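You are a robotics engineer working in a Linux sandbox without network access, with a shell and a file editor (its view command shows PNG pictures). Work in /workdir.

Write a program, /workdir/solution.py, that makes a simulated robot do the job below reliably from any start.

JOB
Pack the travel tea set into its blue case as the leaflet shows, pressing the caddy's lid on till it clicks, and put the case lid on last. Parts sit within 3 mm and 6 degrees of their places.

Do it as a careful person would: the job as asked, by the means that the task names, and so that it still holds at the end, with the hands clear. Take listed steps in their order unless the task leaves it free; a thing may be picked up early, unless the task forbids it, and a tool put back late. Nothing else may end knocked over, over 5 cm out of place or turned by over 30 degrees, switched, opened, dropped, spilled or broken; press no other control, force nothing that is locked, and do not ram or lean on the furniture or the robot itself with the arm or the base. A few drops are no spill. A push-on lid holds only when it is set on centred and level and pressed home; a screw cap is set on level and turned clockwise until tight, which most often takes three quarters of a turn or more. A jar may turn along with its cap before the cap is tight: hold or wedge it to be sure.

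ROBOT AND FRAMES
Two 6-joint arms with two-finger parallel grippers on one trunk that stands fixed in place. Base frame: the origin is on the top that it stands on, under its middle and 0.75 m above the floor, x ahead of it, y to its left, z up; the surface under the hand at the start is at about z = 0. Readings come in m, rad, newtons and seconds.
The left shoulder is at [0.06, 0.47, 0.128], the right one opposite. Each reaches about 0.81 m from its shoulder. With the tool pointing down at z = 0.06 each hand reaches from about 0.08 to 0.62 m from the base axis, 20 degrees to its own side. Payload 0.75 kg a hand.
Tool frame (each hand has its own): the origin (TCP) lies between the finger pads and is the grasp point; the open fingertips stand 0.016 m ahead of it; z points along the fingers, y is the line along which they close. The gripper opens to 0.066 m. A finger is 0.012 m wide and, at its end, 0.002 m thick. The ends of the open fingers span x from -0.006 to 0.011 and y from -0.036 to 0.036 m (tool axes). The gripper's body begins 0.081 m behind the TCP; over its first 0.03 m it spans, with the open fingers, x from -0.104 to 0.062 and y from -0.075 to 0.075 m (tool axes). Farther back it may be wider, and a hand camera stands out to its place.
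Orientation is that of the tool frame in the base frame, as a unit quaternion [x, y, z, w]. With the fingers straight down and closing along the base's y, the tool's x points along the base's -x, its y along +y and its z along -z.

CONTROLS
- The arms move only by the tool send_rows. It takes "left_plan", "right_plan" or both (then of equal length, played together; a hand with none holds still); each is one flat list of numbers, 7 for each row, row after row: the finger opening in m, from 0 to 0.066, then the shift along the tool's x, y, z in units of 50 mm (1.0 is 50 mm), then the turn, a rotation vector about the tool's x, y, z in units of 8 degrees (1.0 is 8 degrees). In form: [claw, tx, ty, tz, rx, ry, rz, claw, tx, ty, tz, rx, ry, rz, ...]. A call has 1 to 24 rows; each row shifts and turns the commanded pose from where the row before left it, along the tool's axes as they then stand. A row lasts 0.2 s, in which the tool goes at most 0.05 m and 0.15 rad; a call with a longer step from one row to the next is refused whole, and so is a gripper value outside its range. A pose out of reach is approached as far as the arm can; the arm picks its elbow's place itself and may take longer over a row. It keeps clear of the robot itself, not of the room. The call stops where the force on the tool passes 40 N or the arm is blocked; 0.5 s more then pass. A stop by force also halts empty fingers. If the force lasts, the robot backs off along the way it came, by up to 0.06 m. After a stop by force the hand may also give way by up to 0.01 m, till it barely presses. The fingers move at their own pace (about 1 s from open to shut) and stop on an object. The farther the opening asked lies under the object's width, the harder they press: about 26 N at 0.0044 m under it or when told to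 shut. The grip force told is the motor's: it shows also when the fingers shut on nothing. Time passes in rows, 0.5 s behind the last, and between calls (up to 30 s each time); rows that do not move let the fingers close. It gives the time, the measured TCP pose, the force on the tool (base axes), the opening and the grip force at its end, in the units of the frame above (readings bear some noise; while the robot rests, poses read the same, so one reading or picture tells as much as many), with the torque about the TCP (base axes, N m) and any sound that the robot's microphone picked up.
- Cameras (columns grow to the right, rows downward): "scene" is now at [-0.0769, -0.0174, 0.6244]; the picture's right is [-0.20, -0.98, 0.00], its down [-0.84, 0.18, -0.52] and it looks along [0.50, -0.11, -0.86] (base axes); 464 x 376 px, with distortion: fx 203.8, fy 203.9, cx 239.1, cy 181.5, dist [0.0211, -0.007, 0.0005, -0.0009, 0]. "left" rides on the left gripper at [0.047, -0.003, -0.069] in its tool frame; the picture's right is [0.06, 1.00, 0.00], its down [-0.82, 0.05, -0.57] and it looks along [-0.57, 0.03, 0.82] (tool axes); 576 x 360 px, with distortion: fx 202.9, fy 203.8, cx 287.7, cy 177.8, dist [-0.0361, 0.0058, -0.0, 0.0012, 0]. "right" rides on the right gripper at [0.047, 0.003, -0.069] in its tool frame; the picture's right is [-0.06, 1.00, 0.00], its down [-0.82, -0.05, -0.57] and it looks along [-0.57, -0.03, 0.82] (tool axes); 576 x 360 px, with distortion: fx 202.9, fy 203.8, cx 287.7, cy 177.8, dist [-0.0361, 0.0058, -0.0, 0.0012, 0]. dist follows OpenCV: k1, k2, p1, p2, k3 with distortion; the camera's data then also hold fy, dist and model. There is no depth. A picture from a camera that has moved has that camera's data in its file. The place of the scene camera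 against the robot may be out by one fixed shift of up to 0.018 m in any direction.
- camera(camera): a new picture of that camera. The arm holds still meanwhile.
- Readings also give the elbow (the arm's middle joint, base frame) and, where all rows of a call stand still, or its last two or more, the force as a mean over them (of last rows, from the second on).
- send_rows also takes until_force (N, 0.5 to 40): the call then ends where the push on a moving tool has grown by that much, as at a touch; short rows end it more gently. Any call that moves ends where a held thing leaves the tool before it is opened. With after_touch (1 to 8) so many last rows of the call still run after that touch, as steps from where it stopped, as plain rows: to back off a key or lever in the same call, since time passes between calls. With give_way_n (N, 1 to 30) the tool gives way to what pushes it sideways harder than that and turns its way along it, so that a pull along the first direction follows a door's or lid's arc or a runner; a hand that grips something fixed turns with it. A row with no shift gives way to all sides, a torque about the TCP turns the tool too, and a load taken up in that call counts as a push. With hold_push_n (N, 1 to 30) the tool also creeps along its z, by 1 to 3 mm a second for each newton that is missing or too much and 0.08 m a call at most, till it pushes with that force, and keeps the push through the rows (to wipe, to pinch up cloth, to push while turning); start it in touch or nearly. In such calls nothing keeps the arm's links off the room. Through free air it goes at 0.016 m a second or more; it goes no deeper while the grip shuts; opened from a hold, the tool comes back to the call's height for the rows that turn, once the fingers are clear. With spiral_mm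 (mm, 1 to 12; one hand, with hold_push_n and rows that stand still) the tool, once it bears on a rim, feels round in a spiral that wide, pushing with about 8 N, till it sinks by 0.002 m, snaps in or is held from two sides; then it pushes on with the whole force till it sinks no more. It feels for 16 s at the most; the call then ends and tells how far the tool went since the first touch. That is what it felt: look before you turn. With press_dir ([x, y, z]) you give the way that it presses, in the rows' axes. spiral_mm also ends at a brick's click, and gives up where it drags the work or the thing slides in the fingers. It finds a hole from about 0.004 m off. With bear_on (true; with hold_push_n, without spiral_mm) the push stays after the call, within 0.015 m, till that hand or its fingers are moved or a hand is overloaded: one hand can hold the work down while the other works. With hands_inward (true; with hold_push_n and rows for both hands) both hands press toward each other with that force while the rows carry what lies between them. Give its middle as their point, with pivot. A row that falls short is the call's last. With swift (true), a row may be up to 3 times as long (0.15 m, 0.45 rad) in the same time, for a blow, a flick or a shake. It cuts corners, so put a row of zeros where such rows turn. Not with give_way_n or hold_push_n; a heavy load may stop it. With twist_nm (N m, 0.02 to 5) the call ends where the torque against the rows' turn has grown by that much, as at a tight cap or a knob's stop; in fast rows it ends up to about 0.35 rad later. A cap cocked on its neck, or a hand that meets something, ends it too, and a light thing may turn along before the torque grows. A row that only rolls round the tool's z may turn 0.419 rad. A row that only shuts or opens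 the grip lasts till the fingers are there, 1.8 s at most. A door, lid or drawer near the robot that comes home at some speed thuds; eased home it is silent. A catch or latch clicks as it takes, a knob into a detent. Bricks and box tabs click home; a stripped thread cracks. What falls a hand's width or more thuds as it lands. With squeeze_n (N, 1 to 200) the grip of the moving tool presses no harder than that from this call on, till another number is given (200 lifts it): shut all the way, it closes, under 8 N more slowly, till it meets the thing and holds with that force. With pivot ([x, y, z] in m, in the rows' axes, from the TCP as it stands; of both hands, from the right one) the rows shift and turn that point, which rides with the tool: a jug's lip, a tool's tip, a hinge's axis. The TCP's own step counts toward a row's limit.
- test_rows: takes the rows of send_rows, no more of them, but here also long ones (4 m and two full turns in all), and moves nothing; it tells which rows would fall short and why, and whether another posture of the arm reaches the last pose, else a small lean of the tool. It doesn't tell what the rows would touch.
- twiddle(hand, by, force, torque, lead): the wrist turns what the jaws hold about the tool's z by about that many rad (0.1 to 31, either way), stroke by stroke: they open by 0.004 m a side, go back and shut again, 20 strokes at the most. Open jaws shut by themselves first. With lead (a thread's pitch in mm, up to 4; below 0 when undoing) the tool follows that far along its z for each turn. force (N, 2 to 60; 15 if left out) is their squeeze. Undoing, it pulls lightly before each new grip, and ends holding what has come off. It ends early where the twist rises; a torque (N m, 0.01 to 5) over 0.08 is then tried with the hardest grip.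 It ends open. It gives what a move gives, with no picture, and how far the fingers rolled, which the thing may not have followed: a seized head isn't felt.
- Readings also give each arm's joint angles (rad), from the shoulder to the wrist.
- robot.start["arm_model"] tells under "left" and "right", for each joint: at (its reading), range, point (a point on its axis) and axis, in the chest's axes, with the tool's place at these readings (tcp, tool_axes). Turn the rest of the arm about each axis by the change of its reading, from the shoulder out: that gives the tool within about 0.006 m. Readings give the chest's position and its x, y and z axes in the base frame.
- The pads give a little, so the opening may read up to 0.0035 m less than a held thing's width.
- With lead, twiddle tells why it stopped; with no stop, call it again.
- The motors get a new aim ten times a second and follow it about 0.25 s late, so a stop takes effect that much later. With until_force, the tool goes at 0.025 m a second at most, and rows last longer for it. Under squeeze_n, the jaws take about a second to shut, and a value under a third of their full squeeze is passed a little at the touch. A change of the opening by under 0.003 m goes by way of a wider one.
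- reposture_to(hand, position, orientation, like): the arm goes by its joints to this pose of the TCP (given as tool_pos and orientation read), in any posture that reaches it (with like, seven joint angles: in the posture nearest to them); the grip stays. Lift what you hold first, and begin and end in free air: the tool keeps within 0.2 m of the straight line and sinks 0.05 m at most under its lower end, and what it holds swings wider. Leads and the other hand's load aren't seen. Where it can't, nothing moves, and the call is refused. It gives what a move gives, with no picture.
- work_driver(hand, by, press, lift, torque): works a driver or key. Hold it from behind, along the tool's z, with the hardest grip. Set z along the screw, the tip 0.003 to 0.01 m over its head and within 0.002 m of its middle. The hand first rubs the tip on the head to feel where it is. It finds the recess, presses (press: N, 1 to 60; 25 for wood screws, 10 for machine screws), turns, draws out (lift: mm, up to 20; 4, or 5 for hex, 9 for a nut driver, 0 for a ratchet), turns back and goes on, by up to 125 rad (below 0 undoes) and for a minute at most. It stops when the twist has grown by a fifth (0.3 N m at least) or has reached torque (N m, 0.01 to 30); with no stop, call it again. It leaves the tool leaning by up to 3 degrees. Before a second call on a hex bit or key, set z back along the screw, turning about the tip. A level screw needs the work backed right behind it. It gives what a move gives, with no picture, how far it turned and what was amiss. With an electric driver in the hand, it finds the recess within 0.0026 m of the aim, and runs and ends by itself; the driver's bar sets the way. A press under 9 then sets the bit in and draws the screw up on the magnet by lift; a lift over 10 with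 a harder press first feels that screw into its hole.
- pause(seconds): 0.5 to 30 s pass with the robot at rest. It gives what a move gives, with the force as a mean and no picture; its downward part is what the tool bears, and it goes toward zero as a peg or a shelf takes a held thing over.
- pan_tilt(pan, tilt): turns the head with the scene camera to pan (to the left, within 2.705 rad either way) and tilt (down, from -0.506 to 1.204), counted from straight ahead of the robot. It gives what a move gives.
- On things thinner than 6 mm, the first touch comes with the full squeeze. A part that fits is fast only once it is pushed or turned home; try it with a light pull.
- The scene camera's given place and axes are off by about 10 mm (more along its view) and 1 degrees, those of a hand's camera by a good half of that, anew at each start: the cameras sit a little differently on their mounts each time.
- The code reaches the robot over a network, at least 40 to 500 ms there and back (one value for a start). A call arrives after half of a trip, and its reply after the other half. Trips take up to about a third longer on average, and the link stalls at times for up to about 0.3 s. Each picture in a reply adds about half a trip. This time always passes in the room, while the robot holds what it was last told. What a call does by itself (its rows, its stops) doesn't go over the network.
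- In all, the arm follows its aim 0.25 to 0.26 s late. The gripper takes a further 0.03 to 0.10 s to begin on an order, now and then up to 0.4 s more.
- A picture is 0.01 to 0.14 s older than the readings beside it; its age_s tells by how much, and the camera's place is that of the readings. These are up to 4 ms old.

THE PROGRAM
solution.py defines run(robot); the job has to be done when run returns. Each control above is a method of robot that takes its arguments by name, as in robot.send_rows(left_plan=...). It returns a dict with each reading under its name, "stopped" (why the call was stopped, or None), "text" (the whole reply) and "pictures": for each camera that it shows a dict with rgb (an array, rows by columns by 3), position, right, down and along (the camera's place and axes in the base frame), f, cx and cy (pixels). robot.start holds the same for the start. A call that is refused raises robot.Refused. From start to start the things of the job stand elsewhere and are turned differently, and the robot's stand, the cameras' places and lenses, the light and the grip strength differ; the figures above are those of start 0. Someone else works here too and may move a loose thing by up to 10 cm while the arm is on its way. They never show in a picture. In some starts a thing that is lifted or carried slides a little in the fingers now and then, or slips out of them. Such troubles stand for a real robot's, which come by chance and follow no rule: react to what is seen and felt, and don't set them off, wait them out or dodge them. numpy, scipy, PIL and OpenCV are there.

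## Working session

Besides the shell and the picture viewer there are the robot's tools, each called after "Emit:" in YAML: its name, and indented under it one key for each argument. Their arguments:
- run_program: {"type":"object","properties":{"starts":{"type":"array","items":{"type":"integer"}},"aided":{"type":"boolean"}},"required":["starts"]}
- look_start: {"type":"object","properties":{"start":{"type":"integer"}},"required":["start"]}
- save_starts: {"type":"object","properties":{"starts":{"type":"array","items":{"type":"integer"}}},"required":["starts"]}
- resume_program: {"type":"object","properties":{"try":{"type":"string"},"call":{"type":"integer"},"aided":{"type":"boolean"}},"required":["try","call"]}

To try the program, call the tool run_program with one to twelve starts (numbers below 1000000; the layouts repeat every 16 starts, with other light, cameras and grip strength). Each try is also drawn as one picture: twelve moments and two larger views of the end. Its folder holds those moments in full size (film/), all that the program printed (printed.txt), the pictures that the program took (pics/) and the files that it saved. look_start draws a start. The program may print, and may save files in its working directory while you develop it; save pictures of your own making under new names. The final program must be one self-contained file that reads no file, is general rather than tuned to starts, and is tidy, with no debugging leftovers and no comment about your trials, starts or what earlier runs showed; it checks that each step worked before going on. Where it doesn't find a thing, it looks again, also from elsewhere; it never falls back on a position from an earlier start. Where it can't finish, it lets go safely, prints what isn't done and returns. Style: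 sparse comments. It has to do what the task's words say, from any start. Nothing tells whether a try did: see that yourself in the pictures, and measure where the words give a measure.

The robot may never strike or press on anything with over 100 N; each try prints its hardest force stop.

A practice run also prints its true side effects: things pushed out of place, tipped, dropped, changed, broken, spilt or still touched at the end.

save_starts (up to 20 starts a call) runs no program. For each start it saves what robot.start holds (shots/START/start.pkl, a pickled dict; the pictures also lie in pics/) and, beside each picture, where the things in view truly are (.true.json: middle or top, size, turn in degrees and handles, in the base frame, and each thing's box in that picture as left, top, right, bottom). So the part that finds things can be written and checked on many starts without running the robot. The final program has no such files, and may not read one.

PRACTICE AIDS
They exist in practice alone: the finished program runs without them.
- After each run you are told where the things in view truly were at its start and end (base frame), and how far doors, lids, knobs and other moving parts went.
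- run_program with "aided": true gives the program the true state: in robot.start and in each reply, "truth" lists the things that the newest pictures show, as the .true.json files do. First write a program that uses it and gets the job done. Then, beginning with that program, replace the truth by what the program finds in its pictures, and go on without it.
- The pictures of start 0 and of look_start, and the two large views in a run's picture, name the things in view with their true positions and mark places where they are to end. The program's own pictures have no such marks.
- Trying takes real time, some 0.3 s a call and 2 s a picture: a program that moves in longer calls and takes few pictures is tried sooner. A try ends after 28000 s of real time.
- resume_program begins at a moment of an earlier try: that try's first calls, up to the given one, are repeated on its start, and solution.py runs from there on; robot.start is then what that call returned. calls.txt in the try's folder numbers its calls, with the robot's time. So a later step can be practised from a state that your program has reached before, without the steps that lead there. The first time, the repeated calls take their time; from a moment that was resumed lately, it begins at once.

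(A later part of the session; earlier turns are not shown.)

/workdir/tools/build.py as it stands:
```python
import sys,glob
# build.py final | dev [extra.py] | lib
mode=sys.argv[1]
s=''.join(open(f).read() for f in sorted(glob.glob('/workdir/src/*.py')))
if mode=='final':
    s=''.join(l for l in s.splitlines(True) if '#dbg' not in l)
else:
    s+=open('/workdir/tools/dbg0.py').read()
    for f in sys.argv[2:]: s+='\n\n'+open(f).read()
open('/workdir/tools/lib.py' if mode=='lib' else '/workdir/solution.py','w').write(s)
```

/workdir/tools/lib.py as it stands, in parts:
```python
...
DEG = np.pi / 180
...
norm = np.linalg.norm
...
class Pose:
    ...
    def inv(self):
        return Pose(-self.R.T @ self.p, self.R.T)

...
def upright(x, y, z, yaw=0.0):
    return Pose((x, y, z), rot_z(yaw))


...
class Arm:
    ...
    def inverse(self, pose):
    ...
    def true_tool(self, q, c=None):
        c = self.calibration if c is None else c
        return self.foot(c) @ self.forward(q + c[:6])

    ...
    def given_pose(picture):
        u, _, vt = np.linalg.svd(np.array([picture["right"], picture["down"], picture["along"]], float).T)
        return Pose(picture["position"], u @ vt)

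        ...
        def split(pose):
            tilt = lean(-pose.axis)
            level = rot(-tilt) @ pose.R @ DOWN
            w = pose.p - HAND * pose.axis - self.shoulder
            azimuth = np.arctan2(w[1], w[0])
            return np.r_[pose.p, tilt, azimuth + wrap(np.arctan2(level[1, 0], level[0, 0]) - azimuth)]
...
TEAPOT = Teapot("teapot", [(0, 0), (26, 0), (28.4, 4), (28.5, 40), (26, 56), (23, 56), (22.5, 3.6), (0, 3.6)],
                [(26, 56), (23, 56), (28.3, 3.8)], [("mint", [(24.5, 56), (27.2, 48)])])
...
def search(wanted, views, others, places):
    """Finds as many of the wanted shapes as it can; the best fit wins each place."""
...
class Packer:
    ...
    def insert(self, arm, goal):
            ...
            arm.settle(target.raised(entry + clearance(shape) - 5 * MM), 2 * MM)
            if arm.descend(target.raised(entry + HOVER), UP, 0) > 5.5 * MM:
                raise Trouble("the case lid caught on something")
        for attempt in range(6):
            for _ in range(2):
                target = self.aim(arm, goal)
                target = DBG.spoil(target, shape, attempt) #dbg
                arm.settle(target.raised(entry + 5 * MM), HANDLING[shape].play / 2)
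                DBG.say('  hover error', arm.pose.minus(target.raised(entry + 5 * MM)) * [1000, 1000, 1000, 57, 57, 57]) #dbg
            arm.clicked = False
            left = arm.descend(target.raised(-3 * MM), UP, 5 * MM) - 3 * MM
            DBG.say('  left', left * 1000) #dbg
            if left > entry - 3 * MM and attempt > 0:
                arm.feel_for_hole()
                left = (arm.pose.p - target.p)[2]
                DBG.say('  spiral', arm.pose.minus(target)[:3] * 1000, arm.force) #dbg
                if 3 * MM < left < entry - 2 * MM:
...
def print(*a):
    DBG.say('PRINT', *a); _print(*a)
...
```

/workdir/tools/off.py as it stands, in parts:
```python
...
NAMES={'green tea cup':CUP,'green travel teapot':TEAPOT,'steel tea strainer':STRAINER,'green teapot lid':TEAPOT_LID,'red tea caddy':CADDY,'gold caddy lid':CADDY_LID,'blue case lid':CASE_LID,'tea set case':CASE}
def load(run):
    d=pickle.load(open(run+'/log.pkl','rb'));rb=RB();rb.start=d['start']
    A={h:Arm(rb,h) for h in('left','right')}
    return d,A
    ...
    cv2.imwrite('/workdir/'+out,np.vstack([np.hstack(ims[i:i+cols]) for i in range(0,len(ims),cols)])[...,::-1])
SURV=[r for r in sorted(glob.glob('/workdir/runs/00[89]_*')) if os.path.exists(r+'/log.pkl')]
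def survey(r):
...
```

View /workdir/v/a.png

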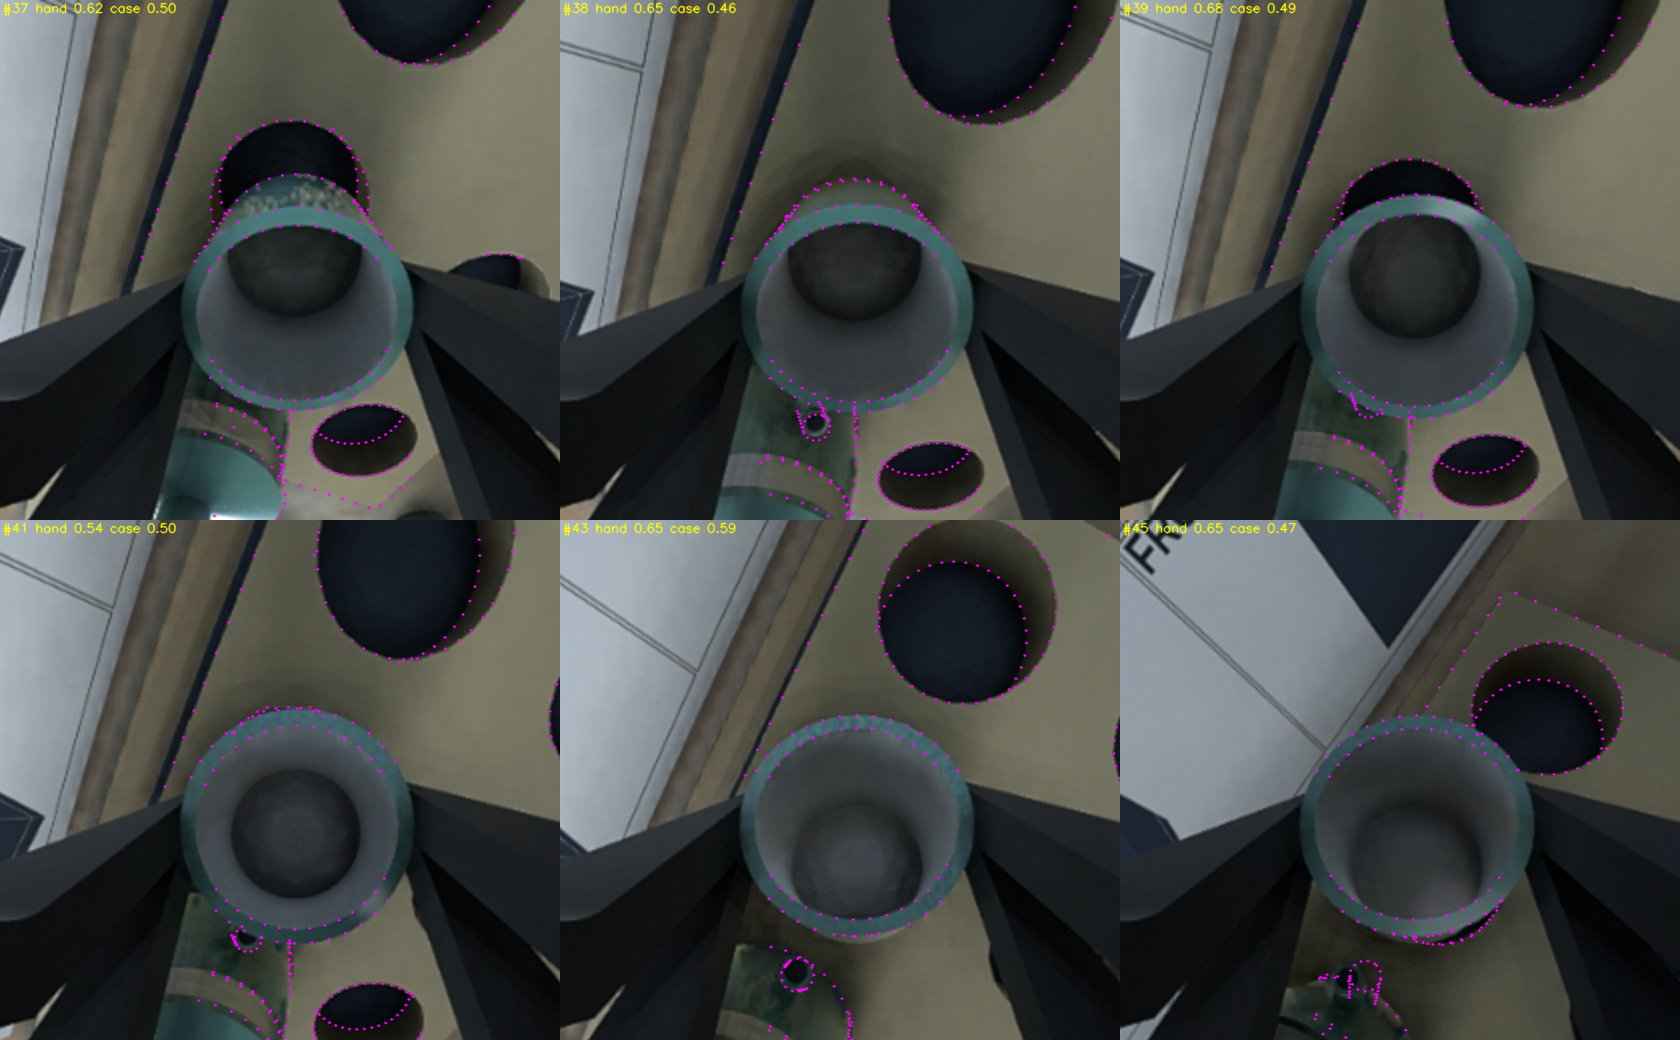

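```bash
cd /workdir && cat > tools/ins.py <<'EOF'
# ins.py prefix [shape]: one line per insertion attempt
import sys,glob,re
for r in sorted(glob.glob('/workdir/runs/'+sys.argv[1]+'*')):
    try: L=open(r+'/debug.txt').read().split('\n')
    except: continue
    plan=None;hov=None;downs=[];held=False
    for l in L:
        if 'PLAN' in l: plan=re.sub(r'at \[.*\] ','',l[10:]).replace('cost ','c').replace('pitch ','p').replace('direct','');held=False;first=True
        if 'hover error' in l: hov=l.split('error')[1];downs=[]
        m=re.search(r'down (\S+) \[(.*?)\]',l)
        if m: downs.append('%.0f:(%s)'%(float(m[1]),','.join(m[2].split())))
        if re.search(r'  left ',l) and (len(sys.argv)<3 or re.match(sys.argv[2],plan)):
            print(r.split('start')[1].rjust(3),l[:4],(plan if first else '').ljust(44),' '.join(downs),'L',l.split()[-1]);first=False
EOF
python3 tools/ins.py 015 cup
```

```text
  0  246 cup tilt 0 right c1.3 p0 yaw 120->120        14:(-0.5,-2.3,18.7) 7:(-0.4,-2.6,10.7) 0:(-0.6,-2.6,4.0) L 1.04
  0  290 cup tilt 0 left c1.3 p0 yaw 0->0             15:(0.3,-1.1,15.9) 7:(0.4,-1.4,8.7) 0:(0.8,-1.0,3.8) L 0.83
  0  334 cup tilt 0 left c1.9 p-9 yaw -60->-60        15:(0.4,-1.0,14.6) 8:(0.7,-1.4,11.6) 0:(0.4,-1.8,6.3) L 3.31
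  0  342                                              15:(0.9,-0.8,20.2) 7:(0.7,-1.9,15.0) L 11.98
  0  357                                              15:(0.4,-0.4,16.4) 8:(0.3,0.2,8.5) 0:(0.6,-0.3,3.5) L 0.50
  0  399 cup tilt 0 right c3.6 p-18 yaw 75->75        15:(0.3,-0.1,18.6) 8:(-0.5,0.5,15.6) L 12.64
  0  409                                              15:(0.6,0.1,18.4) 8:(0.9,0.6,15.5) L 12.50
  0  420                                              16:(0.2,0.7,17.9) 8:(0.6,0.3,14.4) L 11.40
  0  432                                              14:(0.5,0.5,15.0) 7:(1.8,-0.1,8.1) 0:(2.2,0.8,6.3) L 3.35
  0  446                                              13:(0.4,-0.1,14.9) 7:(0.0,0.2,7.7) 0:(0.3,0.9,2.1) L -0.86
  1  278 cup tilt 0 right c1.3 p0 yaw -165->-60       15:(0.4,0.1,18.4) 8:(-0.4,1.9,17.2) L 14.17
  1  294                                              16:(-0.1,0.1,16.8) 8:(-0.8,0.8,7.4) 0:(-0.3,1.1,4.7) L 1.68
  1  336 cup tilt 0 left c1.3 p0 yaw 0->0             15:(2.3,-2.4,22.9) L 19.88
  1  352                                              16:(-0.7,0.4,14.6) 8:(-1.4,0.0,6.8) 0:(-0.9,-0.6,3.2) L 0.25
  1  392 cup tilt 0 left c1.9 p-9 yaw -45->-45        16:(-0.2,-1.9,22.8) L 19.83
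  1  406                                              15:(0.0,0.4,15.3) 8:(0.3,0.2,8.5) 0:(0.7,-0.1,3.0) L 0.02
  1  482 cup tilt 18 right c2.5 p9 yaw -45->-75       15:(-0.9,1.7,17.8) 7:(-0.9,1.8,11.0) 0:(-0.7,1.6,4.6) L 1.61
 11  301 cup tilt 0 left c1.8 p0 yaw 30->75           15:(-1.1,-0.6,16.8) 7:(-0.4,-0.0,9.2) 0:(-0.9,-0.6,3.9) L 0.86
 11  340 cup tilt 0 left c1.3 p0 yaw 0->0             15:(0.9,-1.1,20.7) 8:(-0.9,-1.3,17.5) L 14.50
 11  352                                              14:(0.3,-0.9,14.8) 7:(0.4,-1.0,8.4) 0:(0.3,-0.9,3.6) L 0.61
 11  399 cup tilt 0 left c1.3 p0 yaw 30->45           14:(0.4,0.2,18.0) 7:(-2.3,-2.4,10.1) 0:(-1.1,-1.8,4.3) L 1.29
 11  439 cup tilt 0 right c1.3 p0 yaw -45->-45        15:(0.5,1.5,18.3) 7:(0.5,1.6,18.1) L 15.13
 11  451                                              14:(-0.5,-1.1,12.5) 7:(-0.4,-1.2,6.1) 0:(-0.3,-1.1,3.7) L 0.71
 12  334 cup tilt 19 right c1.7 p0 yaw 64->90         14:(-0.3,1.0,20.5) L 17.47
 12  346                                              14:(2.3,0.9,21.9) L 18.94
 12  380                                              9:(-0.0,-1.0,19.8) L 16.78
 12  412                                              13:(-1.2,0.5,21.2) L 18.22
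 12  507 cup tilt 0 left c2.4 p-9 yaw -90->-57        15:(-0.1,-0.2,15.3) 7:(-0.2,0.6,6.9) 0:(0.2,-0.2,5.7) L 2.73
 12  546 cup tilt 0 left c1.3 p0 yaw 0->3             14:(-0.9,0.7,13.4) 7:(-0.7,0.9,7.2) 0:(-0.6,0.8,2.7) L -0.32
 12  595 cup tilt 17 left c1.8 p0 yaw 180->-177       9:(2.7,0.9,14.9) L 11.92
 12  609                                              16:(1.5,-0.2,21.7) L 18.74
 12  634                                              16:(-0.3,0.0,18.4) 8:(4.6,0.5,13.9) L 10.91
 12  649                                              16:(1.1,0.1,16.5) 8:(4.0,-0.0,13.3) 0:(6.6,0.3,9.5) L 6.50
 12  664                                              14:(0.4,1.0,15.9) 7:(0.8,0.5,10.2) 0:(-0.5,0.7,3.4) L 0.40
 12  720 cup tilt 19 right c1.9 p9 yaw -16->137       14:(1.3,-0.9,20.5) L 17.54
 12  736                                              16:(0.6,-0.9,17.3) 8:(0.4,-1.1,9.8) 0:(0.6,-0.7,4.9) L 1.85
  3  274 cup tilt 19 right c1.7 p0 yaw -2->120        15:(-1.5,2.3,23.4) L 20.43
  3  288                                              16:(1.4,3.5,22.8) L 19.85
  3  321                                              16:(1.4,0.9,21.2) L 18.21
  3  377 cup tilt 0 left c1.3 p0 yaw 0->1             15:(0.9,0.4,13.2) 7:(0.4,0.5,7.1) 0:(0.7,0.2,3.9) L 0.85
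  3  420 cup tilt 0 left c1.9 p-9 yaw -60->-59        16:(2.3,-2.5,24.6) L 21.62
  3  432                                              15:(-0.9,1.3,15.0) 7:(-1.1,1.9,7.3) 0:(-1.2,1.3,3.6) L 0.61
  3  493 cup tilt 0 left c4.2 p-18 yaw -60->-59       13:(0.9,-2.9,21.0) L 18.04
  3  504                                              14:(-1.1,0.9,10.2) 7:(-1.2,0.4,8.6) 0:(0.1,-0.1,1.2) L -1.77
  4  269 cup tilt 0 right c1.3 p0 yaw 120->120        16:(-1.0,-1.4,20.7) 8:(-2.3,1.6,14.9) L 11.95
  4  281                                              16:(-0.8,0.2,18.5) 8:(1.6,-3.4,13.8) L 10.83
  4  298                                              14:(0.3,-0.4,17.4) 7:(0.3,0.3,12.6) 0:(0.2,0.3,4.7) L 1.73
  4  346 cup tilt 0 left c1.3 p0 yaw -15->-15         15:(-0.0,-0.3,16.8) 8:(-0.0,-0.1,10.1) 0:(0.0,-0.1,2.3) L -0.73
  4  388 cup tilt 0 left c1.9 p-9 yaw -60->-60        15:(-0.5,-1.1,19.4) 7:(-0.4,-0.6,17.5) L 14.49
  4  398                                              15:(0.1,-1.3,21.1) L 18.07
  4  426                                              16:(0.7,-2.4,21.8) L 18.83
  4  463                                              19:(0.8,-0.9,30.2) L 27.16
  4  880 cup tilt 0 right c1.3 p0 yaw 150->134        10:(-0.4,-0.4,11.3) 0:(-0.3,-0.0,3.2) L 0.16
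  5  240 cup tilt 16 left c1.9 p-9 yaw 180->-60       15:(-0.6,-0.3,15.0) 7:(-0.3,0.4,7.2) 0:(0.2,0.3,3.4) L 0.39
  5  271 cup tilt 0 left c1.3 p0 yaw -150->-150       14:(-0.6,0.3,13.0) 7:(-0.4,0.4,5.3) 0:(-0.3,-0.2,2.5) L -0.49
  5  311 cup tilt 0 left c1.3 p0 yaw 45->45           15:(0.4,-0.4,18.7) 7:(0.1,-0.2,11.3) 0:(0.4,-0.3,4.0) L 0.99
  5  348 cup tilt 0 left c2.1 p-9 yaw -60->-60        16:(0.3,0.9,16.4) 8:(-0.3,1.2,9.4) 0:(1.0,-0.7,9.6) L 6.58
  5  356                                              15:(-1.1,-0.1,11.9) 7:(-1.0,1.4,4.4) 0:(-0.4,0.0,2.5) L -0.51
  6  252 cup tilt 0 right c1.3 p0 yaw 120->120        15:(-0.2,0.1,15.0) 8:(-0.9,0.1,6.5) 0:(-0.9,0.6,3.6) L 0.58
  6  296 cup tilt 0 left c1.5 p0 yaw 180->180         16:(-0.1,0.7,8.4) 8:(0.5,0.6,7.4) 0:(0.1,0.4,3.0) L -0.00
  6  343 cup tilt 0 right c1.3 p0 yaw 0->45           16:(1.1,0.7,19.0) 8:(0.6,0.5,11.4) 0:(0.9,0.9,4.3) L 1.31
  6  396 cup tilt 0 right c1.4 p0 yaw -150->-60       14:(-1.3,-0.3,13.3) 7:(-1.7,-0.7,6.2) 0:(-1.7,-0.8,3.1) L 0.07
  7  240 cup tilt 14 right c1.5 p0 yaw 119->121       16:(0.9,-0.1,17.3) 8:(3.0,-0.9,14.9) L 11.92
  7  249                                              15:(1.7,-1.5,16.2) 7:(3.3,-4.3,12.9) 0:(5.0,-5.1,9.5) L 6.49
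  7  262                                              15:(0.4,0.4,20.0) 7:(4.9,-4.9,9.8) 0:(4.8,-5.4,8.5) L 5.55
  7  276                                              20:(0.1,-0.3,34.4) L 31.40
  7  304                                              20:(3.2,0.4,34.6) L 31.59
  7  323                                              19:(2.0,1.0,33.9) L 30.87
  8  256 cup tilt 26 left c2.1 p-9 yaw 165->-75       15:(0.0,-1.4,21.3) L 18.34
  8  264                                              15:(0.5,-0.5,18.6) 7:(0.5,-0.5,18.4) L 15.36
  8  271                                              10:(0.3,-0.3,18.1) L 15.10
  8  279                                              16:(1.6,-2.1,22.8) L 19.80
  8  306                                              13:(2.4,-2.0,23.1) L 20.11
  8  336                                              9:(0.1,-1.1,22.7) L 19.74
  8  416 cup tilt 19 right c2.2 p9 yaw 0->-76         14:(0.8,1.8,18.4) 7:(1.1,2.1,18.0) L 14.99
  8  426                                              15:(1.0,0.6,16.1) 8:(1.0,0.1,8.1) 0:(0.7,0.6,3.1) L 0.09
  8  461 cup tilt 0 left c1.3 p0 yaw 0->-1            16:(-0.0,0.8,15.5) 8:(0.5,0.4,7.8) 0:(0.7,0.4,4.0) L 1.00
  8  492 cup tilt 0 left c1.4 p0 yaw 60->59           15:(-0.0,0.5,18.7) 8:(-0.1,0.5,11.5) 0:(-0.4,0.4,3.8) L 0.78
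  8  555 cup tilt 25 right c2.3 p9 yaw -31->179       16:(-0.0,0.6,18.6) 8:(1.1,0.7,10.8) 0:(1.6,0.7,4.1) L 1.09
  9  224 cup tilt 0 right c1.3 p0 yaw 120->121        14:(-0.7,-0.6,18.5) 7:(-0.4,-0.1,11.6) 0:(0.5,-0.0,5.7) L 2.67
  9  258 cup tilt 0 left c1.3 p0 yaw 0->1             16:(-0.1,-2.2,19.9) 8:(-1.2,-2.8,16.1) L 13.12
  9  266                                              14:(-0.1,-0.4,13.0) 7:(0.9,-1.0,10.9) 0:(0.8,-1.0,4.0) L 1.01
  9  307 cup tilt 22 left c2.0 p-9 yaw 177->-59       16:(0.9,-0.6,20.6) 8:(0.7,-1.0,18.0) L 15.04
  9  314                                              16:(-0.1,0.3,17.1) 8:(0.3,0.6,8.3) 0:(0.0,0.2,3.9) L 0.87
  9  343 cup tilt 0 right c1.3 p0 yaw 120->121        15:(-0.1,-1.2,12.1) 8:(-0.1,-1.1,3.6) 0:(-0.1,-0.6,3.3) L 0.31
```

```bash
cd /workdir && cat > /tmp/t2.py <<'EOF'
import pickle
d=pickle.load(open('/workdir/runs/015_start7/log.pkl','rb'))
for n in (38,39):
  for t in d['log'][n]['truth']:
    if t['name'] in('green tea cup','tea set case','green travel teapot'): print(n,t)
print(d['calls'][100]['text'])
EOF
python3 /tmp/t2.py; cat runs/015_start7/debug.txt | cut -c1-160 | sed -n '/PLAN cup/,$p' | sed -n 8,16p
```

```text
38 {'name': 'green tea cup', 'centre': [0.284, 0.2, 0.029], 'size': [0.045, 0.045, 0.04], 'yaw': -142.0, 'tilt': 0, 'foot_top_z': [0.009, 0.049]}
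38 {'name': 'green tea cup', 'centre': [0.388, -0.048, 0.058], 'size': [0.045, 0.045, 0.04], 'yaw': 119.0, 'tilt': 3, 'foot_top_z': [0.036, 0.079]}
38 {'name': 'green tea cup', 'centre': [0.214, 0.101, 0.029], 'size': [0.045, 0.045, 0.04], 'yaw': 13.0, 'tilt': 0, 'foot_top_z': [0.009, 0.049]}
38 {'name': 'green tea cup', 'centre': [0.11, 0.225, 0.02], 'size': [0.045, 0.045, 0.04], 'yaw': 144.0, 'tilt': 0, 'foot_top_z': [0.0, 0.04]}
38 {'name': 'green travel teapot', 'centre': [0.381, 0.019, 0.045], 'size': [0.07, 0.057, 0.056], 'yaw': -89.0, 'tilt': 0, 'foot_top_z': [0.017, 0.073]}
38 {'name': 'tea set case', 'centre': [0.35, -0.04, 0.023], 'size': [0.216, 0.148, 0.028], 'yaw': -90.0, 'tilt': 0, 'foot_top_z': [0.009, 0.037]}
39 {'name': 'green tea cup', 'centre': [0.284, 0.2, 0.029], 'size': [0.045, 0.045, 0.04], 'yaw': -142.0, 'tilt': 0, 'foot_top_z': [0.009, 0.049]}
39 {'name': 'green tea cup', 'centre': [0.384, -0.041, 0.062], 'size': [0.045, 0.045, 0.04], 'yaw': 120.0, 'tilt': 9, 'foot_top_z': [0.039, 0.086]}
39 {'name': 'green tea cup', 'centre': [0.214, 0.101, 0.029], 'size': [0.045, 0.045, 0.04], 'yaw': 13.0, 'tilt': 0, 'foot_top_z': [0.009, 0.049]}
39 {'name': 'green tea cup', 'centre': [0.11, 0.225, 0.02], 'size': [0.045, 0.045, 0.04], 'yaw': 144.0, 'tilt': 0, 'foot_top_z': [0.0, 0.04]}
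39 {'name': 'green travel teapot', 'centre': [0.382, 0.021, 0.045], 'size': [0.07, 0.057, 0.056], 'yaw': -89.0, 'tilt': 0, 'foot_top_z': [0.017, 0.073]}
39 {'name': 'tea set case', 'centre': [0.351, -0.038, 0.023], 'size': [0.216, 0.148, 0.028], 'yaw': -90.0, 'tilt': 0, 'foot_top_z': [0.009, 0.037]}
t: 223.0
left_tool_pos: [0.2186, 0.3971, 0.2737]
left_orientation: [0.244, 0.969, -0.006, 0.026]
left_force: [1.2, -3.4, 1.2]
left_wrist_torque: [0.03, -0.08, 0.1]
left_grip_width: 0.0659
left_grip_force: 0.1
left_joint angles: [0.429, -0.63, 0.0, 1.974, 0.002, 1.745, -0.065]
left_elbow: [-0.0549, 0.5212, 0.4069]
right_tool_pos: [0.1345, -0.1755, 0.0453]
right_orientation: [0.872, -0.467, 0.136, -0.058]
right_force: [-0.5, 1.9, 3.1]
right_wrist_torque: [-0.08, 0.04, -0.19]
right_grip_width: 0.061
right_grip_force: 0.0
right_joint angles: [1.517, 0.028, 0.0, 2.229, -0.374, 0.932, -0.41]
right_elbow: [0.0651, -0.4008, 0.4236]
right joints allow a turn about the tool's z of: [3.491, -2.618]
chest position: [0.0001, 0.0001, 0.128]
chest axes: [[1.0, 0.0, 0.0], [0.0, 1.0, 0.0], [0.0, 0.0, 1.0]]
head pan, tilt: [-0.253, 1.136]
 230   #37 hand cup s=0.62 n=58 [-0.0 -0.0 -0.1] [-0.1  0.1  0.0] [ 2.9 -0.2  3.2]
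 230   #37 case case s=0.50 n=143 [-0.1 -0.9 -0.3] [ 0.0  0.3 -0.2]
 233   hover error [ 1.9 -3.0 -3.2 -0.4  0.1 -0.5]
 233   #38 hand cup s=0.65 n=60 [-0.4  0.7 -0.2] [ 2.4  1.3 -0.0] [ 2.9 -0.2  3.4]
 233   #38 case case s=0.46 n=147 [ 0.1 -0.4  0.4] [-0.0  0.2 -0.2]
 236   hover error [0.1 0.6 1.9 0.0 0.0 0.2]
 238    down 15.96 [ 0.9 -0.1 17.3] [4.8 4.5 9.6]
 239    down 7.98 [ 3.0 -0.9 14.9] [ 1.3 -2.1 11.0]
 240   left 11.92
```

```bash
cd /workdir && cat > /tmp/t3.py <<'EOF'
import sys;sys.path.insert(0,'/workdir/tools')
from off import *
rows=[]
for r in sorted(glob.glob('/workdir/runs/015_*')):
    if not os.path.exists(r+'/log.pkl'): continue
    d=pickle.load(open(r+'/log.pkl','rb'));last={}
    for c in d['calls']:
        h=c['h']
        if 'goal' in c and h in last:
            q0=last[h]['q']
            cmd=c['goal']+c['lead']+c['slack0']   # absolute aim if bookkeeping is right
            rows.append(dict(r=r[-2:],h=h,q0=q0,q=c['q'],goal=c['goal'],new=c['lead']+c['slack0'],s0=c['slack0'],touch=c['touching'],n=c['n'],t=c['t'],w=c['w'],F=c['F'],p=c['p'],p0=last[h]['p'],prevtouch=last[h].get('touching')))
        last[h]=c
pickle.dump(rows,open('/tmp/rows.pkl','wb'))
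R=[x for x in rows if not x['touch'] and not x['prevtouch']]
print(len(rows),len(R))
for j in range(6):
    for lo,hi in((0.7,5),(5,15),(15,50),(50,3000)):
        out=[]
        for sg in(-1,1):
          for rev in (0,1):
            e=[(x['q'][j]-x['goal'][j])*sg*1000 for x in R if lo<(x['goal'][j]-x['q0'][j])*sg*1000<hi and (x['s0'][j]*sg<0)==rev and x['new'][j]*sg>0]
            out.append('%s%s n%3d %5.1f±%4.1f'%('+-'[sg<0],' r'[rev],len(e),np.mean(e) if e else 0,np.std(e) if e else 0))
        print(j,lo,hi,' | '.join(out))
EOF
python3 /tmp/t3.py
```

```text
2919 2077
0 0.7 5 -  n210  -0.5± 2.2 | -r n148  -1.2± 1.7 | +  n241  -0.5± 1.9 | +r n123  -1.6± 1.7
0 5 15 -  n 63  -2.4± 4.0 | -r n 13   0.4± 5.2 | +  n123  -1.9± 3.8 | +r n 11  -1.4± 3.8
0 15 50 -  n 29   1.4± 2.9 | -r n 24   1.7± 5.0 | +  n 51  -0.1± 2.6 | +r n  9   3.3± 3.7
0 50 3000 -  n110   9.4±17.5 | -r n119  14.7±15.5 | +  n177   0.3± 5.5 | +r n 82   3.0± 5.7
1 0.7 5 -  n141  -0.8± 3.3 | -r n120  -1.5± 3.9 | +  n112   0.9± 4.8 | +r n 68  -1.9± 5.6
1 5 15 -  n199  -1.9± 6.2 | -r n 96  -4.8± 5.1 | +  n132   0.8± 5.6 | +r n 39  -5.6± 4.6
1 15 50 -  n155  -3.7±10.1 | -r n128  -2.5± 6.0 | +  n107  -0.4± 6.2 | +r n 41  -0.9±10.0
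1 50 3000 -  n158   9.8±15.0 | -r n 90  10.8±14.0 | +  n161   0.6±10.5 | +r n124   9.3±15.4
2 0.7 5 -  n 85   1.3± 6.5 | -r n 97  -0.7± 4.6 | +  n103   2.5± 5.5 | +r n 62   1.8± 6.3
2 5 15 -  n159  -2.0± 8.2 | -r n 42  -2.8± 6.0 | +  n148   0.7± 7.0 | +r n 46   1.6±10.0
2 15 50 -  n 90  -1.9±10.1 | -r n120  -2.4± 6.8 | +  n143  -1.9± 9.1 | +r n 24   0.1±10.2
2 50 3000 -  n206   3.3±21.2 | -r n148   1.3±13.9 | +  n167   0.1± 9.9 | +r n181   4.6±10.0
3 0.7 5 -  n240   0.5± 3.3 | -r n107   1.8± 4.6 | +  n263   0.4± 4.0 | +r n119   0.6± 3.3
3 5 15 -  n135  -0.2± 5.1 | -r n 39  -0.4±10.0 | +  n151  -0.9± 3.9 | +r n 22   2.1± 5.0
3 15 50 -  n 90  -0.3± 9.9 | -r n 39   1.1± 6.7 | +  n 58   1.8± 9.4 | +r n 24   7.0±11.6
3 50 3000 -  n 88   3.6±11.1 | -r n 99   3.7±11.9 | +  n 91   4.3±13.3 | +r n 76   2.9±12.2
4 0.7 5 -  n159   1.1± 5.3 | -r n 20   1.8± 6.4 | +  n178   0.7± 5.9 | +r n 16  -0.6± 4.0
4 5 15 -  n145   1.6± 6.4 | -r n 20  -0.1± 5.8 | +  n149   0.9± 5.6 | +r n  5  -0.8±10.9
4 15 50 -  n164   1.0± 5.5 | -r n 66  -1.2± 5.2 | +  n 54  -0.8± 6.2 | +r n 37  -1.9± 8.7
4 50 3000 -  n164  -1.4± 8.8 | -r n157  -2.1± 9.9 | +  n285  -1.1± 7.9 | +r n227  -1.8± 7.8
5 0.7 5 -  n173   1.5± 3.5 | -r n170   0.6± 6.3 | +  n197   1.4± 3.4 | +r n159  -0.1± 3.2
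5 5 15 -  n116  -0.5± 5.4 | -r n 58   1.0± 5.8 | +  n135  -0.7± 5.4 | +r n 51   0.4± 5.5
5 15 50 -  n 31  -1.2± 8.5 | -r n 35   2.0± 6.1 | +  n 45  -1.0± 7.0 | +r n 22   1.5± 6.4
5 50 3000 -  n134   3.1±15.7 | -r n156   5.6±13.6 | +  n180  -1.9± 9.6 | +r n119  -3.6±10.7
```

```bash
cd /workdir && cat > /tmp/t4.py <<'EOF'
import sys;sys.path.insert(0,'/workdir/tools')
from off import *
INV={v.name:k for k,v in NAMES.items()}
SH={s.name:s for s in NAMES.values()}
res={}
for r in sorted(glob.glob('/workdir/runs/015_*')):
    if not os.path.exists(r+'/log.pkl'): continue
    d,A=load(r)
    for n,e in enumerate(d['log']):
        F={f['what']:f for f in d['fits'] if f['n']==n}
        if 'hand' in F and 'case' in F and e['truth']:
            nm,p,R=F['hand']['after'][0];s=SH[nm];P=Pose(p,R);_,cp,cR=F['case']['after'][0];C=Pose(cp,cR)
            tc=[t for t in e['truth'] if t['name']=='tea set case']
            tt=[t for t in e['truth'] if t['name']==INV[nm]]
            if not tc or not tt: continue
            mid=P(s.middle+(np.array([0.0065,0,0]) if s is TEAPOT else 0))
            loc=C.inv()(mid)
            TC=upright(*tc[0]['centre'][:2],0.037,(tc[0]['yaw']+90)*DEG)
            t=min(tt,key=lambda t:norm(TC.inv()(np.array(t['centre']))-loc))
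            err=(loc-TC.inv()(np.array(t['centre'])))*1000
            a=A[e['h']];a.calibration=e['cal'];tool=a.true_tool(a.inverse(a.given_pose(e['pic'])@a.mount.inv()))
            look=-tool.R[:2,0]/norm(tool.R[:2,0]);side=np.array([-look[1],look[0]])
            tilt=(C.inv()@P).tilt/DEG
            res.setdefault(nm,[]).append((r[-2:],n,err[:2]@look,err[:2]@side,err[2],tilt-t['tilt'],tilt))
for k,v in res.items():
    a=np.array([x[2:] for x in v]);good=np.abs(a[:,:3]).max(1)<6
    print(k,len(a),(~good).sum(),'mean',a[good].mean(0).round(2),'sd',a[good].std(0).round(2))
    if k=='cup':
        for r in sorted({x[0] for x in v}):
            b=np.array([x[2:] for x in v if x[0]==r]);print('   ',r,len(b),np.median(b,0),b.std(0))
EOF
python3 /tmp/t4.py
```

```text
teapot 24 0 mean [-0.1  0.1  0.5 -0.0  0.5] sd [0.4 0.3 0.5 0.3 0.4]
strainer 24 0 mean [ 0.3  0.3  0.3 -0.3  1.1] sd [0.7 0.5 0.8 2.1 1.8]
teapot lid 32 0 mean [-0.3  0.2  1.6 -0.2  2.1] sd [0.6 0.5 0.9 3.3 2.8]
cup 173 3 mean [-0.7  0.1  0.7 -1.0  3.2] sd [0.8 0.5 0.9 1.9 5.9]
    11 12 [-1.2  0.3  1.1 -0.7  0.6] [0.4 0.6 0.3 0.5 1.0]
    12 27 [-0.6  0.2  0.9 -1.2  1.5] [ 2.4  0.4  1.2  3.9 10.3]
    t0 20 [-0.6 -0.1  1.0 -0.6  1.9] [1.1 0.7 1.6 1.9 4.0]
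    t1 14 [-1.1  0.1  0.8 -0.7  0.3] [0.3 0.4 0.3 0.5 1.4]
    t3 16 [-0.6 -0.0  0.9 -0.7  0.7] [0.3 0.3 0.4 0.7 0.7]
    t4 20 [-0.5 -0.1  0.6 -0.7  1.0] [2.2 3.0 3.9 9.5 7.0]
    t5 10 [-1.0 -0.1  0.7 -0.6  0.4] [0.3 0.5 0.3 0.4 0.5]
    t6 8 [-0.6 -0.2  0.9 -0.7  0.4] [0.4 0.3 0.5 0.2 0.3]
    t7 12 [-0.1  0.1  0.0 -1.2  7.5] [1.0 0.3 0.6 2.0 5.5]
    t8 22 [-0.4  0.3  1.0 -0.8  0.4] [0.6 0.5 0.5 0.4 7.6]
    t9 12 [-0.8  0.1  1.5 -0.8  0.2] [0.4 0.5 0.6 0.2 1.6]
caddy 24 0 mean [ 0.2 -0.2 -0.2  0.1  0.6] sd [0.5 0.6 0.5 0.3 0.5]
caddy lid 10 0 mean [ 0.5  0.5  0.4 -0.6  1.8] sd [0.8 0.5 1.3 1.9 1.4]
```

```bash
cd /workdir && python3 tools/ins.py 015 '(?!cup)' | cut -c1-170; grep -h "spiral\|sank\|TEXT" runs/015_start{0,1,3,4,5,6,8,9,11,12}/debug.txt | cut -c1-170 | head -70
```

```text
  0  109 teapot tilt 0 left c0.6 p0 yaw 44->45        16:(1.8,-1.1,21.3) 8:(0.5,-1.3,12.2) 0:(1.3,-1.2,4.9) L 1.86
  0  154 strainer tilt 0 left c3.0 p-9 yaw 30->-59    30:(0.2,-1.1,28.2) 20:(0.2,-0.6,17.1) 10:(-0.4,-0.2,7.5) 0:(1.1,-0.7,3.4) L 0.38
  0  190 teapot lid tilt 0 left c0.8 p0 yaw -105->-179  0:(-0.1,0.9,4.3) L 1.27
  0  492 caddy tilt 0 right c0.0 p0 yaw -53->45       15:(2.7,0.7,21.2) L 18.17
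  0  505                                              16:(0.7,1.2,17.4) 8:(0.3,1.3,8.5) 0:(1.0,1.7,2.2) L -0.80
  1  116 teapot tilt 0 left c0.7 p0 yaw -90->-90      14:(1.2,-0.8,13.2) 7:(1.1,-0.6,7.0) 0:(1.3,-0.9,4.4) L 1.39
  1  173 strainer tilt 0 left c3.0 p-9 yaw 30->-60    33:(1.4,0.3,38.2) 25:(0.5,-0.3,28.2) 16:(0.6,-0.9,21.2) 8:(0.8,-1.2,12.9) 0:(0.4,-1.0,5.2) L 2.24
  1  209 teapot lid tilt 0 left c0.4 p0 yaw 60->75    0:(-0.5,-2.3,5.6) L 2.65
  1  537 caddy tilt 0 right c0.0 p0 yaw 134->-75      15:(0.4,0.8,19.7) 8:(-0.6,0.7,11.4) 0:(0.1,0.9,4.9) L 1.86
  1  580 caddy tilt 0 right c0.0 p0 yaw 90->90        14:(-0.2,2.7,20.6) L 17.64
  1  594                                              14:(-0.2,-1.1,12.8) 7:(-0.3,-1.0,5.4) 0:(-0.2,-0.8,1.7) L -1.30
  1  638 caddy tilt 0 right c0.1 p0 yaw 30->30        15:(0.8,-0.4,14.5) 8:(0.9,-0.8,8.1) 0:(1.2,-0.4,0.8) L -2.16
  1  687 caddy lid tilt 0 right c6.3 p0 yaw 180->0    7:(0.0,0.1,8.9) 0:(-0.4,0.2,5.6) L 2.60
  1  769 case lid tilt 0 right c0.9 p-9 yaw 66->90    7:(2.5,1.8,12.3) 0:(3.9,3.0,12.1) L 9.09
  1  787                                              7:(0.1,1.2,12.5) 0:(0.9,1.9,12.2) L 9.17
 11  160 teapot tilt 0 left c0.5 p0 yaw -154->-45     15:(-1.7,1.7,11.0) 8:(-0.8,0.4,6.5) 0:(-0.9,0.7,3.1) L 0.12
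 11  203 strainer tilt 0 left c2.7 p0 yaw 0->-91      28:(-1.0,-1.0,30.2) 19:(-0.5,-0.3,20.8) 9:(-0.2,0.4,9.6) 0:(0.3,-0.2,3.2) L 0.20
 11  242 teapot lid tilt 17 left c0.3 p0 yaw 0->-91   5:(-2.2,-0.7,11.5) L 8.49
 11  252                                              0:(-0.3,0.2,5.3) L 2.34
 11  505 caddy tilt 0 right c0.1 p0 yaw 156->-60      15:(-0.5,0.5,17.5) 8:(0.5,0.1,8.6) 0:(0.3,-0.1,2.7) L -0.30
 11  551 caddy lid tilt 10 right c3.5 p8 yaw 0->179   6:(-0.1,-0.6,9.2) 0:(-0.2,-0.5,4.8) L 1.83
 11  636 case lid tilt 0 right c2.8 p-18 yaw 149->90  6:(-0.7,0.9,11.9) L 8.90
 11  655                                              6:(-0.1,0.4,4.2) 0:(0.1,0.8,3.2) L 0.17
 12  151 teapot tilt 16 left c1.7 p0 yaw -13->90      10:(-1.6,-0.2,10.2) 0:(-1.2,-0.5,2.7) L -0.34
 12  197 strainer tilt 0 left c3.0 p-9 yaw -90->-60   29:(-0.3,1.4,31.3) 19:(0.8,1.3,22.2) 10:(1.0,0.6,13.9) 0:(0.8,0.4,5.5) L 2.50
 12  247 teapot lid tilt 22 left c0.6 p-9 yaw 90->-60  6:(0.2,0.4,8.0) 0:(2.8,-0.2,6.2) L 3.20
 12  264                                              6:(0.3,0.1,7.0) 0:(1.1,-2.2,6.4) L 3.43
 12  276                                              0:(-0.1,-1.2,6.3) L 3.26
 12  284                                              6:(1.3,-0.4,4.7) 0:(1.1,-0.1,4.5) L 1.53
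 12  784 caddy tilt 0 right c0.0 p0 yaw 1->-73        14:(-0.4,0.9,14.9) 7:(0.5,0.9,8.8) 0:(0.4,1.2,2.8) L -0.21
  3  116 teapot tilt 0 left c0.7 p0 yaw 29->-45       14:(-0.2,0.6,13.4) 7:(0.1,0.4,8.2) 0:(-0.0,0.5,3.6) L 0.62
  3  170 strainer tilt 0 left c3.0 p-9 yaw 15->-74    33:(1.5,0.8,32.1) 25:(1.0,0.5,26.2) 16:(0.7,0.7,18.0) 8:(0.7,0.0,9.6) 0:(0.9,-0.4,4.6) L 1.58
  3  220 teapot lid tilt 15 left c0.5 p0 yaw 165->75  5:(-2.1,1.2,4.9) 0:(-1.3,0.6,4.2) L 1.18
  3  610 caddy tilt 0 right c5.8 p-27 yaw 35->-59     14:(0.3,-1.6,17.1) 7:(0.2,-1.5,10.4) 0:(0.2,-0.5,3.1) L 0.09
  3  654 caddy lid tilt 0 right c7.4 p0 yaw 60->-74   6:(0.2,-0.8,13.2) L 10.19
  3  672                                              6:(0.2,1.4,7.9) 0:(0.7,1.7,3.9) L 0.87
  3  758 case lid tilt 0 right c1.1 p-9 yaw 164->91   7:(0.9,1.0,13.2) L 10.16
  3  768                                              6:(-1.9,0.3,11.8) L 8.84
  4  115 teapot tilt 0 left c0.7 p0 yaw 1->-90        15:(-0.3,1.0,16.8) 7:(-0.9,1.1,8.4) 0:(-1.4,0.0,4.3) L 1.32
  4  166 strainer tilt 0 left c3.0 p-9 yaw 30->-60    29:(-0.3,-0.4,31.3) 19:(-0.6,-0.4,22.1) 10:(-1.1,0.6,11.9) 0:(0.2,-1.1,3.4) L 0.45
  4  216 teapot lid tilt 15 left c0.5 p-9 yaw -178->-75  0:(0.8,-0.3,5.9) L 2.90
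  5  130 teapot tilt 0 left c0.5 p0 yaw -93->-90      14:(0.0,0.6,10.5) 7:(-0.3,1.2,3.4) 0:(-0.1,0.8,2.7) L -0.33
  5  164 strainer tilt 0 left c2.7 p0 yaw 0->-90      33:(-0.7,-0.7,29.6) 25:(0.1,-1.0,23.2) 16:(-0.1,-1.4,17.2) 8:(-0.1,-0.9,5.7) 0:(0.1,-1.1,2.8) L -0.19
  5  199 teapot lid tilt 16 left c0.3 p0 yaw 0->-90   0:(-0.1,-1.4,3.1) L 0.09
  6  109 teapot tilt 0 left c1.4 p-9 yaw -47->-45     10:(-0.3,0.6,14.1) 0:(-0.5,0.6,4.3) L 1.27
  6  147 strainer tilt 0 left c4.5 p9 yaw -120->149   29:(0.6,-2.3,34.4) L 31.40
  6  164                                              30:(-0.8,1.3,33.1) 20:(-0.4,0.3,21.5) 10:(0.1,0.1,12.3) 0:(-0.4,0.3,4.2) L 1.20
  6  211 teapot lid tilt 0 left c1.2 p-9 yaw 15->-61  0:(1.9,-1.7,5.7) L 2.74
  6  441 caddy tilt 14 right c0.2 p0 yaw -24->45      14:(1.4,0.6,15.3) 7:(0.9,1.0,8.6) 0:(0.8,1.3,3.2) L 0.21
  7  129 teapot tilt 0 left c0.7 p0 yaw 101->-44      15:(0.6,-0.4,21.6) L 18.63
  7  138                                              15:(-0.4,-1.1,12.3) 7:(0.2,-1.0,4.4) 0:(-0.0,-0.6,3.0) L -0.03
  7  166 strainer tilt 0 left c3.0 p-9 yaw 15->-75    29:(1.2,-0.6,25.4) 19:(0.3,0.1,16.7) 10:(-0.7,0.7,6.0) 0:(-0.4,-0.1,3.3) L 0.35
  7  201 teapot lid tilt 17 left c0.5 p0 yaw 0->76    7:(1.2,-1.6,9.1) 0:(1.3,-2.0,3.6) L 0.62
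  8  124 teapot tilt 0 left c0.5 p0 yaw -90->-90      16:(-0.2,-0.6,20.5) 8:(-0.4,-1.1,12.1) 0:(-0.4,-0.9,4.2) L 1.20
  8  184 strainer tilt 0 left c2.7 p0 yaw -150->60    32:(0.2,1.0,35.4) 24:(-0.1,0.7,27.5) 16:(-0.1,0.1,20.3) 8:(0.2,-0.5,13.0) 0:(0.3,-0.1,4.1) L 1.09
  8  218 teapot lid tilt 0 left c0.4 p0 yaw -105->-165  6:(0.8,-0.5,8.9) 0:(0.7,-1.6,7.4) L 4.45
  8  224                                              0:(0.2,-0.5,4.7) L 1.75
  8  667 caddy tilt 0 right c0.0 p0 yaw 162->59       14:(0.3,-0.3,14.9) 7:(0.5,-0.2,8.4) 0:(0.5,-0.0,2.7) L -0.33
  9  128 teapot tilt 0 left c0.6 p0 yaw 45->46        15:(0.2,-1.1,18.6) 8:(0.6,-1.0,12.0) 0:(0.7,0.0,2.9) L -0.09
  9  156 strainer tilt 0 left c3.0 p-9 yaw 15->-73    28:(0.4,-0.8,25.9) 18:(0.1,-0.5,17.5) 9:(-0.2,-0.1,11.1) 0:(0.6,-0.6,3.5) L 0.51
  9  186 teapot lid tilt 0 left c0.9 p0 yaw -135->-178  0:(-1.8,0.6,4.1) L 1.10
  9  389 caddy tilt 0 right c0.7 p9 yaw -45->-29      15:(1.0,-0.0,17.8) 8:(1.1,-0.1,9.9) 0:(1.5,0.2,3.1) L 0.13
  9  419 caddy lid tilt 12 right c3.6 p8 yaw 1->-74   7:(-0.4,-0.5,8.8) 0:(-0.1,-0.4,2.4) L -0.56
  9  481 case lid tilt 0 right c1.0 p-9 yaw -78->91   6:(-0.8,-0.1,5.3) 0:(-0.2,0.4,1.7) L -1.27
 690    TEXT heard: snap
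 793    TEXT stopped in row 10 (right hand): it sank and bears again, or is held from two sides; the commanded pose is now the measured one
 793   spiral [ 1.5  2.1 -1.8] [-0.6  0.3  7.0]
 306   spiral [ 3.6  6.7 17.8] [-0.9 -2.3 10.2]
 327    TEXT stopped in row 10 (right hand): it sank and bears again, or is held from two sides; the commanded pose is now the measured one
 327   spiral [ 4.4 -0.0  1.6] [-0.3  0.9  8.2]
 674    TEXT heard: snap
 775    TEXT stopped in row 10 (right hand): it sank and bears again, or is held from two sides; the commanded pose is now the measured one
 775   spiral [-0.4 -2.1 -2.7] [1.9 4.2 7.3]
 404    TEXT stopped in row 10 (left hand): it sank and bears again, or is held from two sides; the commanded pose is now the measured one
 404   spiral [-0.1 -1.7  6.1] [-0.6  0.9  8.3]
 438    TEXT stopped in row 10 (left hand): it sank and bears again, or is held from two sides; the commanded pose is now the measured one
 438   spiral [ 0.6 -1.6 13.2] [-0.5  1.5 10.3]
 476    TEXT stopped in row 10 (left hand): it sank and bears again, or is held from two sides; the commanded pose is now the measured one
 476   spiral [-2.4  2.8  2.2] [-0.2  0.3  8.6]
 382    TEXT stopped in row 8 (right hand): the held thing left the tool; the commanded pose is now the measured one
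 291    TEXT stopped in row 10 (left hand): it sank and bears again, or is held from two sides; the commanded pose is now the measured one
 291   spiral [ 0.3  1.5 13.2] [-0.3  0.8  9.6]
 319    TEXT stopped in row 10 (left hand): it sank and bears again, or is held from two sides; the commanded pose is now the measured one
 319   spiral [ 3.5 -0.2 13.1] [-1.5  1.2 10.4]
 349    TEXT stopped in row 10 (left hand): it sank and bears again, or is held from two sides; the commanded pose is now the measured one
 349   spiral [-1.5  1.3 12.6] [-2.4  4.2 10.2]
 423    TEXT heard: snap
 555    TEXT heard: snap
 358    TEXT stopped in row 10 (right hand): it sank and bears again, or is held from two sides; the commanded pose is now the measured one
 358   spiral [ 2.3 -3.0 10.8] [ 0.8  0.9 10.2]
 385    TEXT stopped in row 10 (right hand): it sank and bears again, or is held from two sides; the commanded pose is now the measured one
 385   spiral [ 1.7 -3.8  8.7] [-0.0  0.6  8.2]
 430   spiral [-1.6  1.1  9.3] [ 0.2 -1.1  9.7]
 615    TEXT stopped in row 10 (left hand): it sank and bears again, or is held from two sides; the commanded pose is now the measured one
 615   spiral [-3.5 -3.7  5.9] [-1.0 -0.9  7.9]
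```

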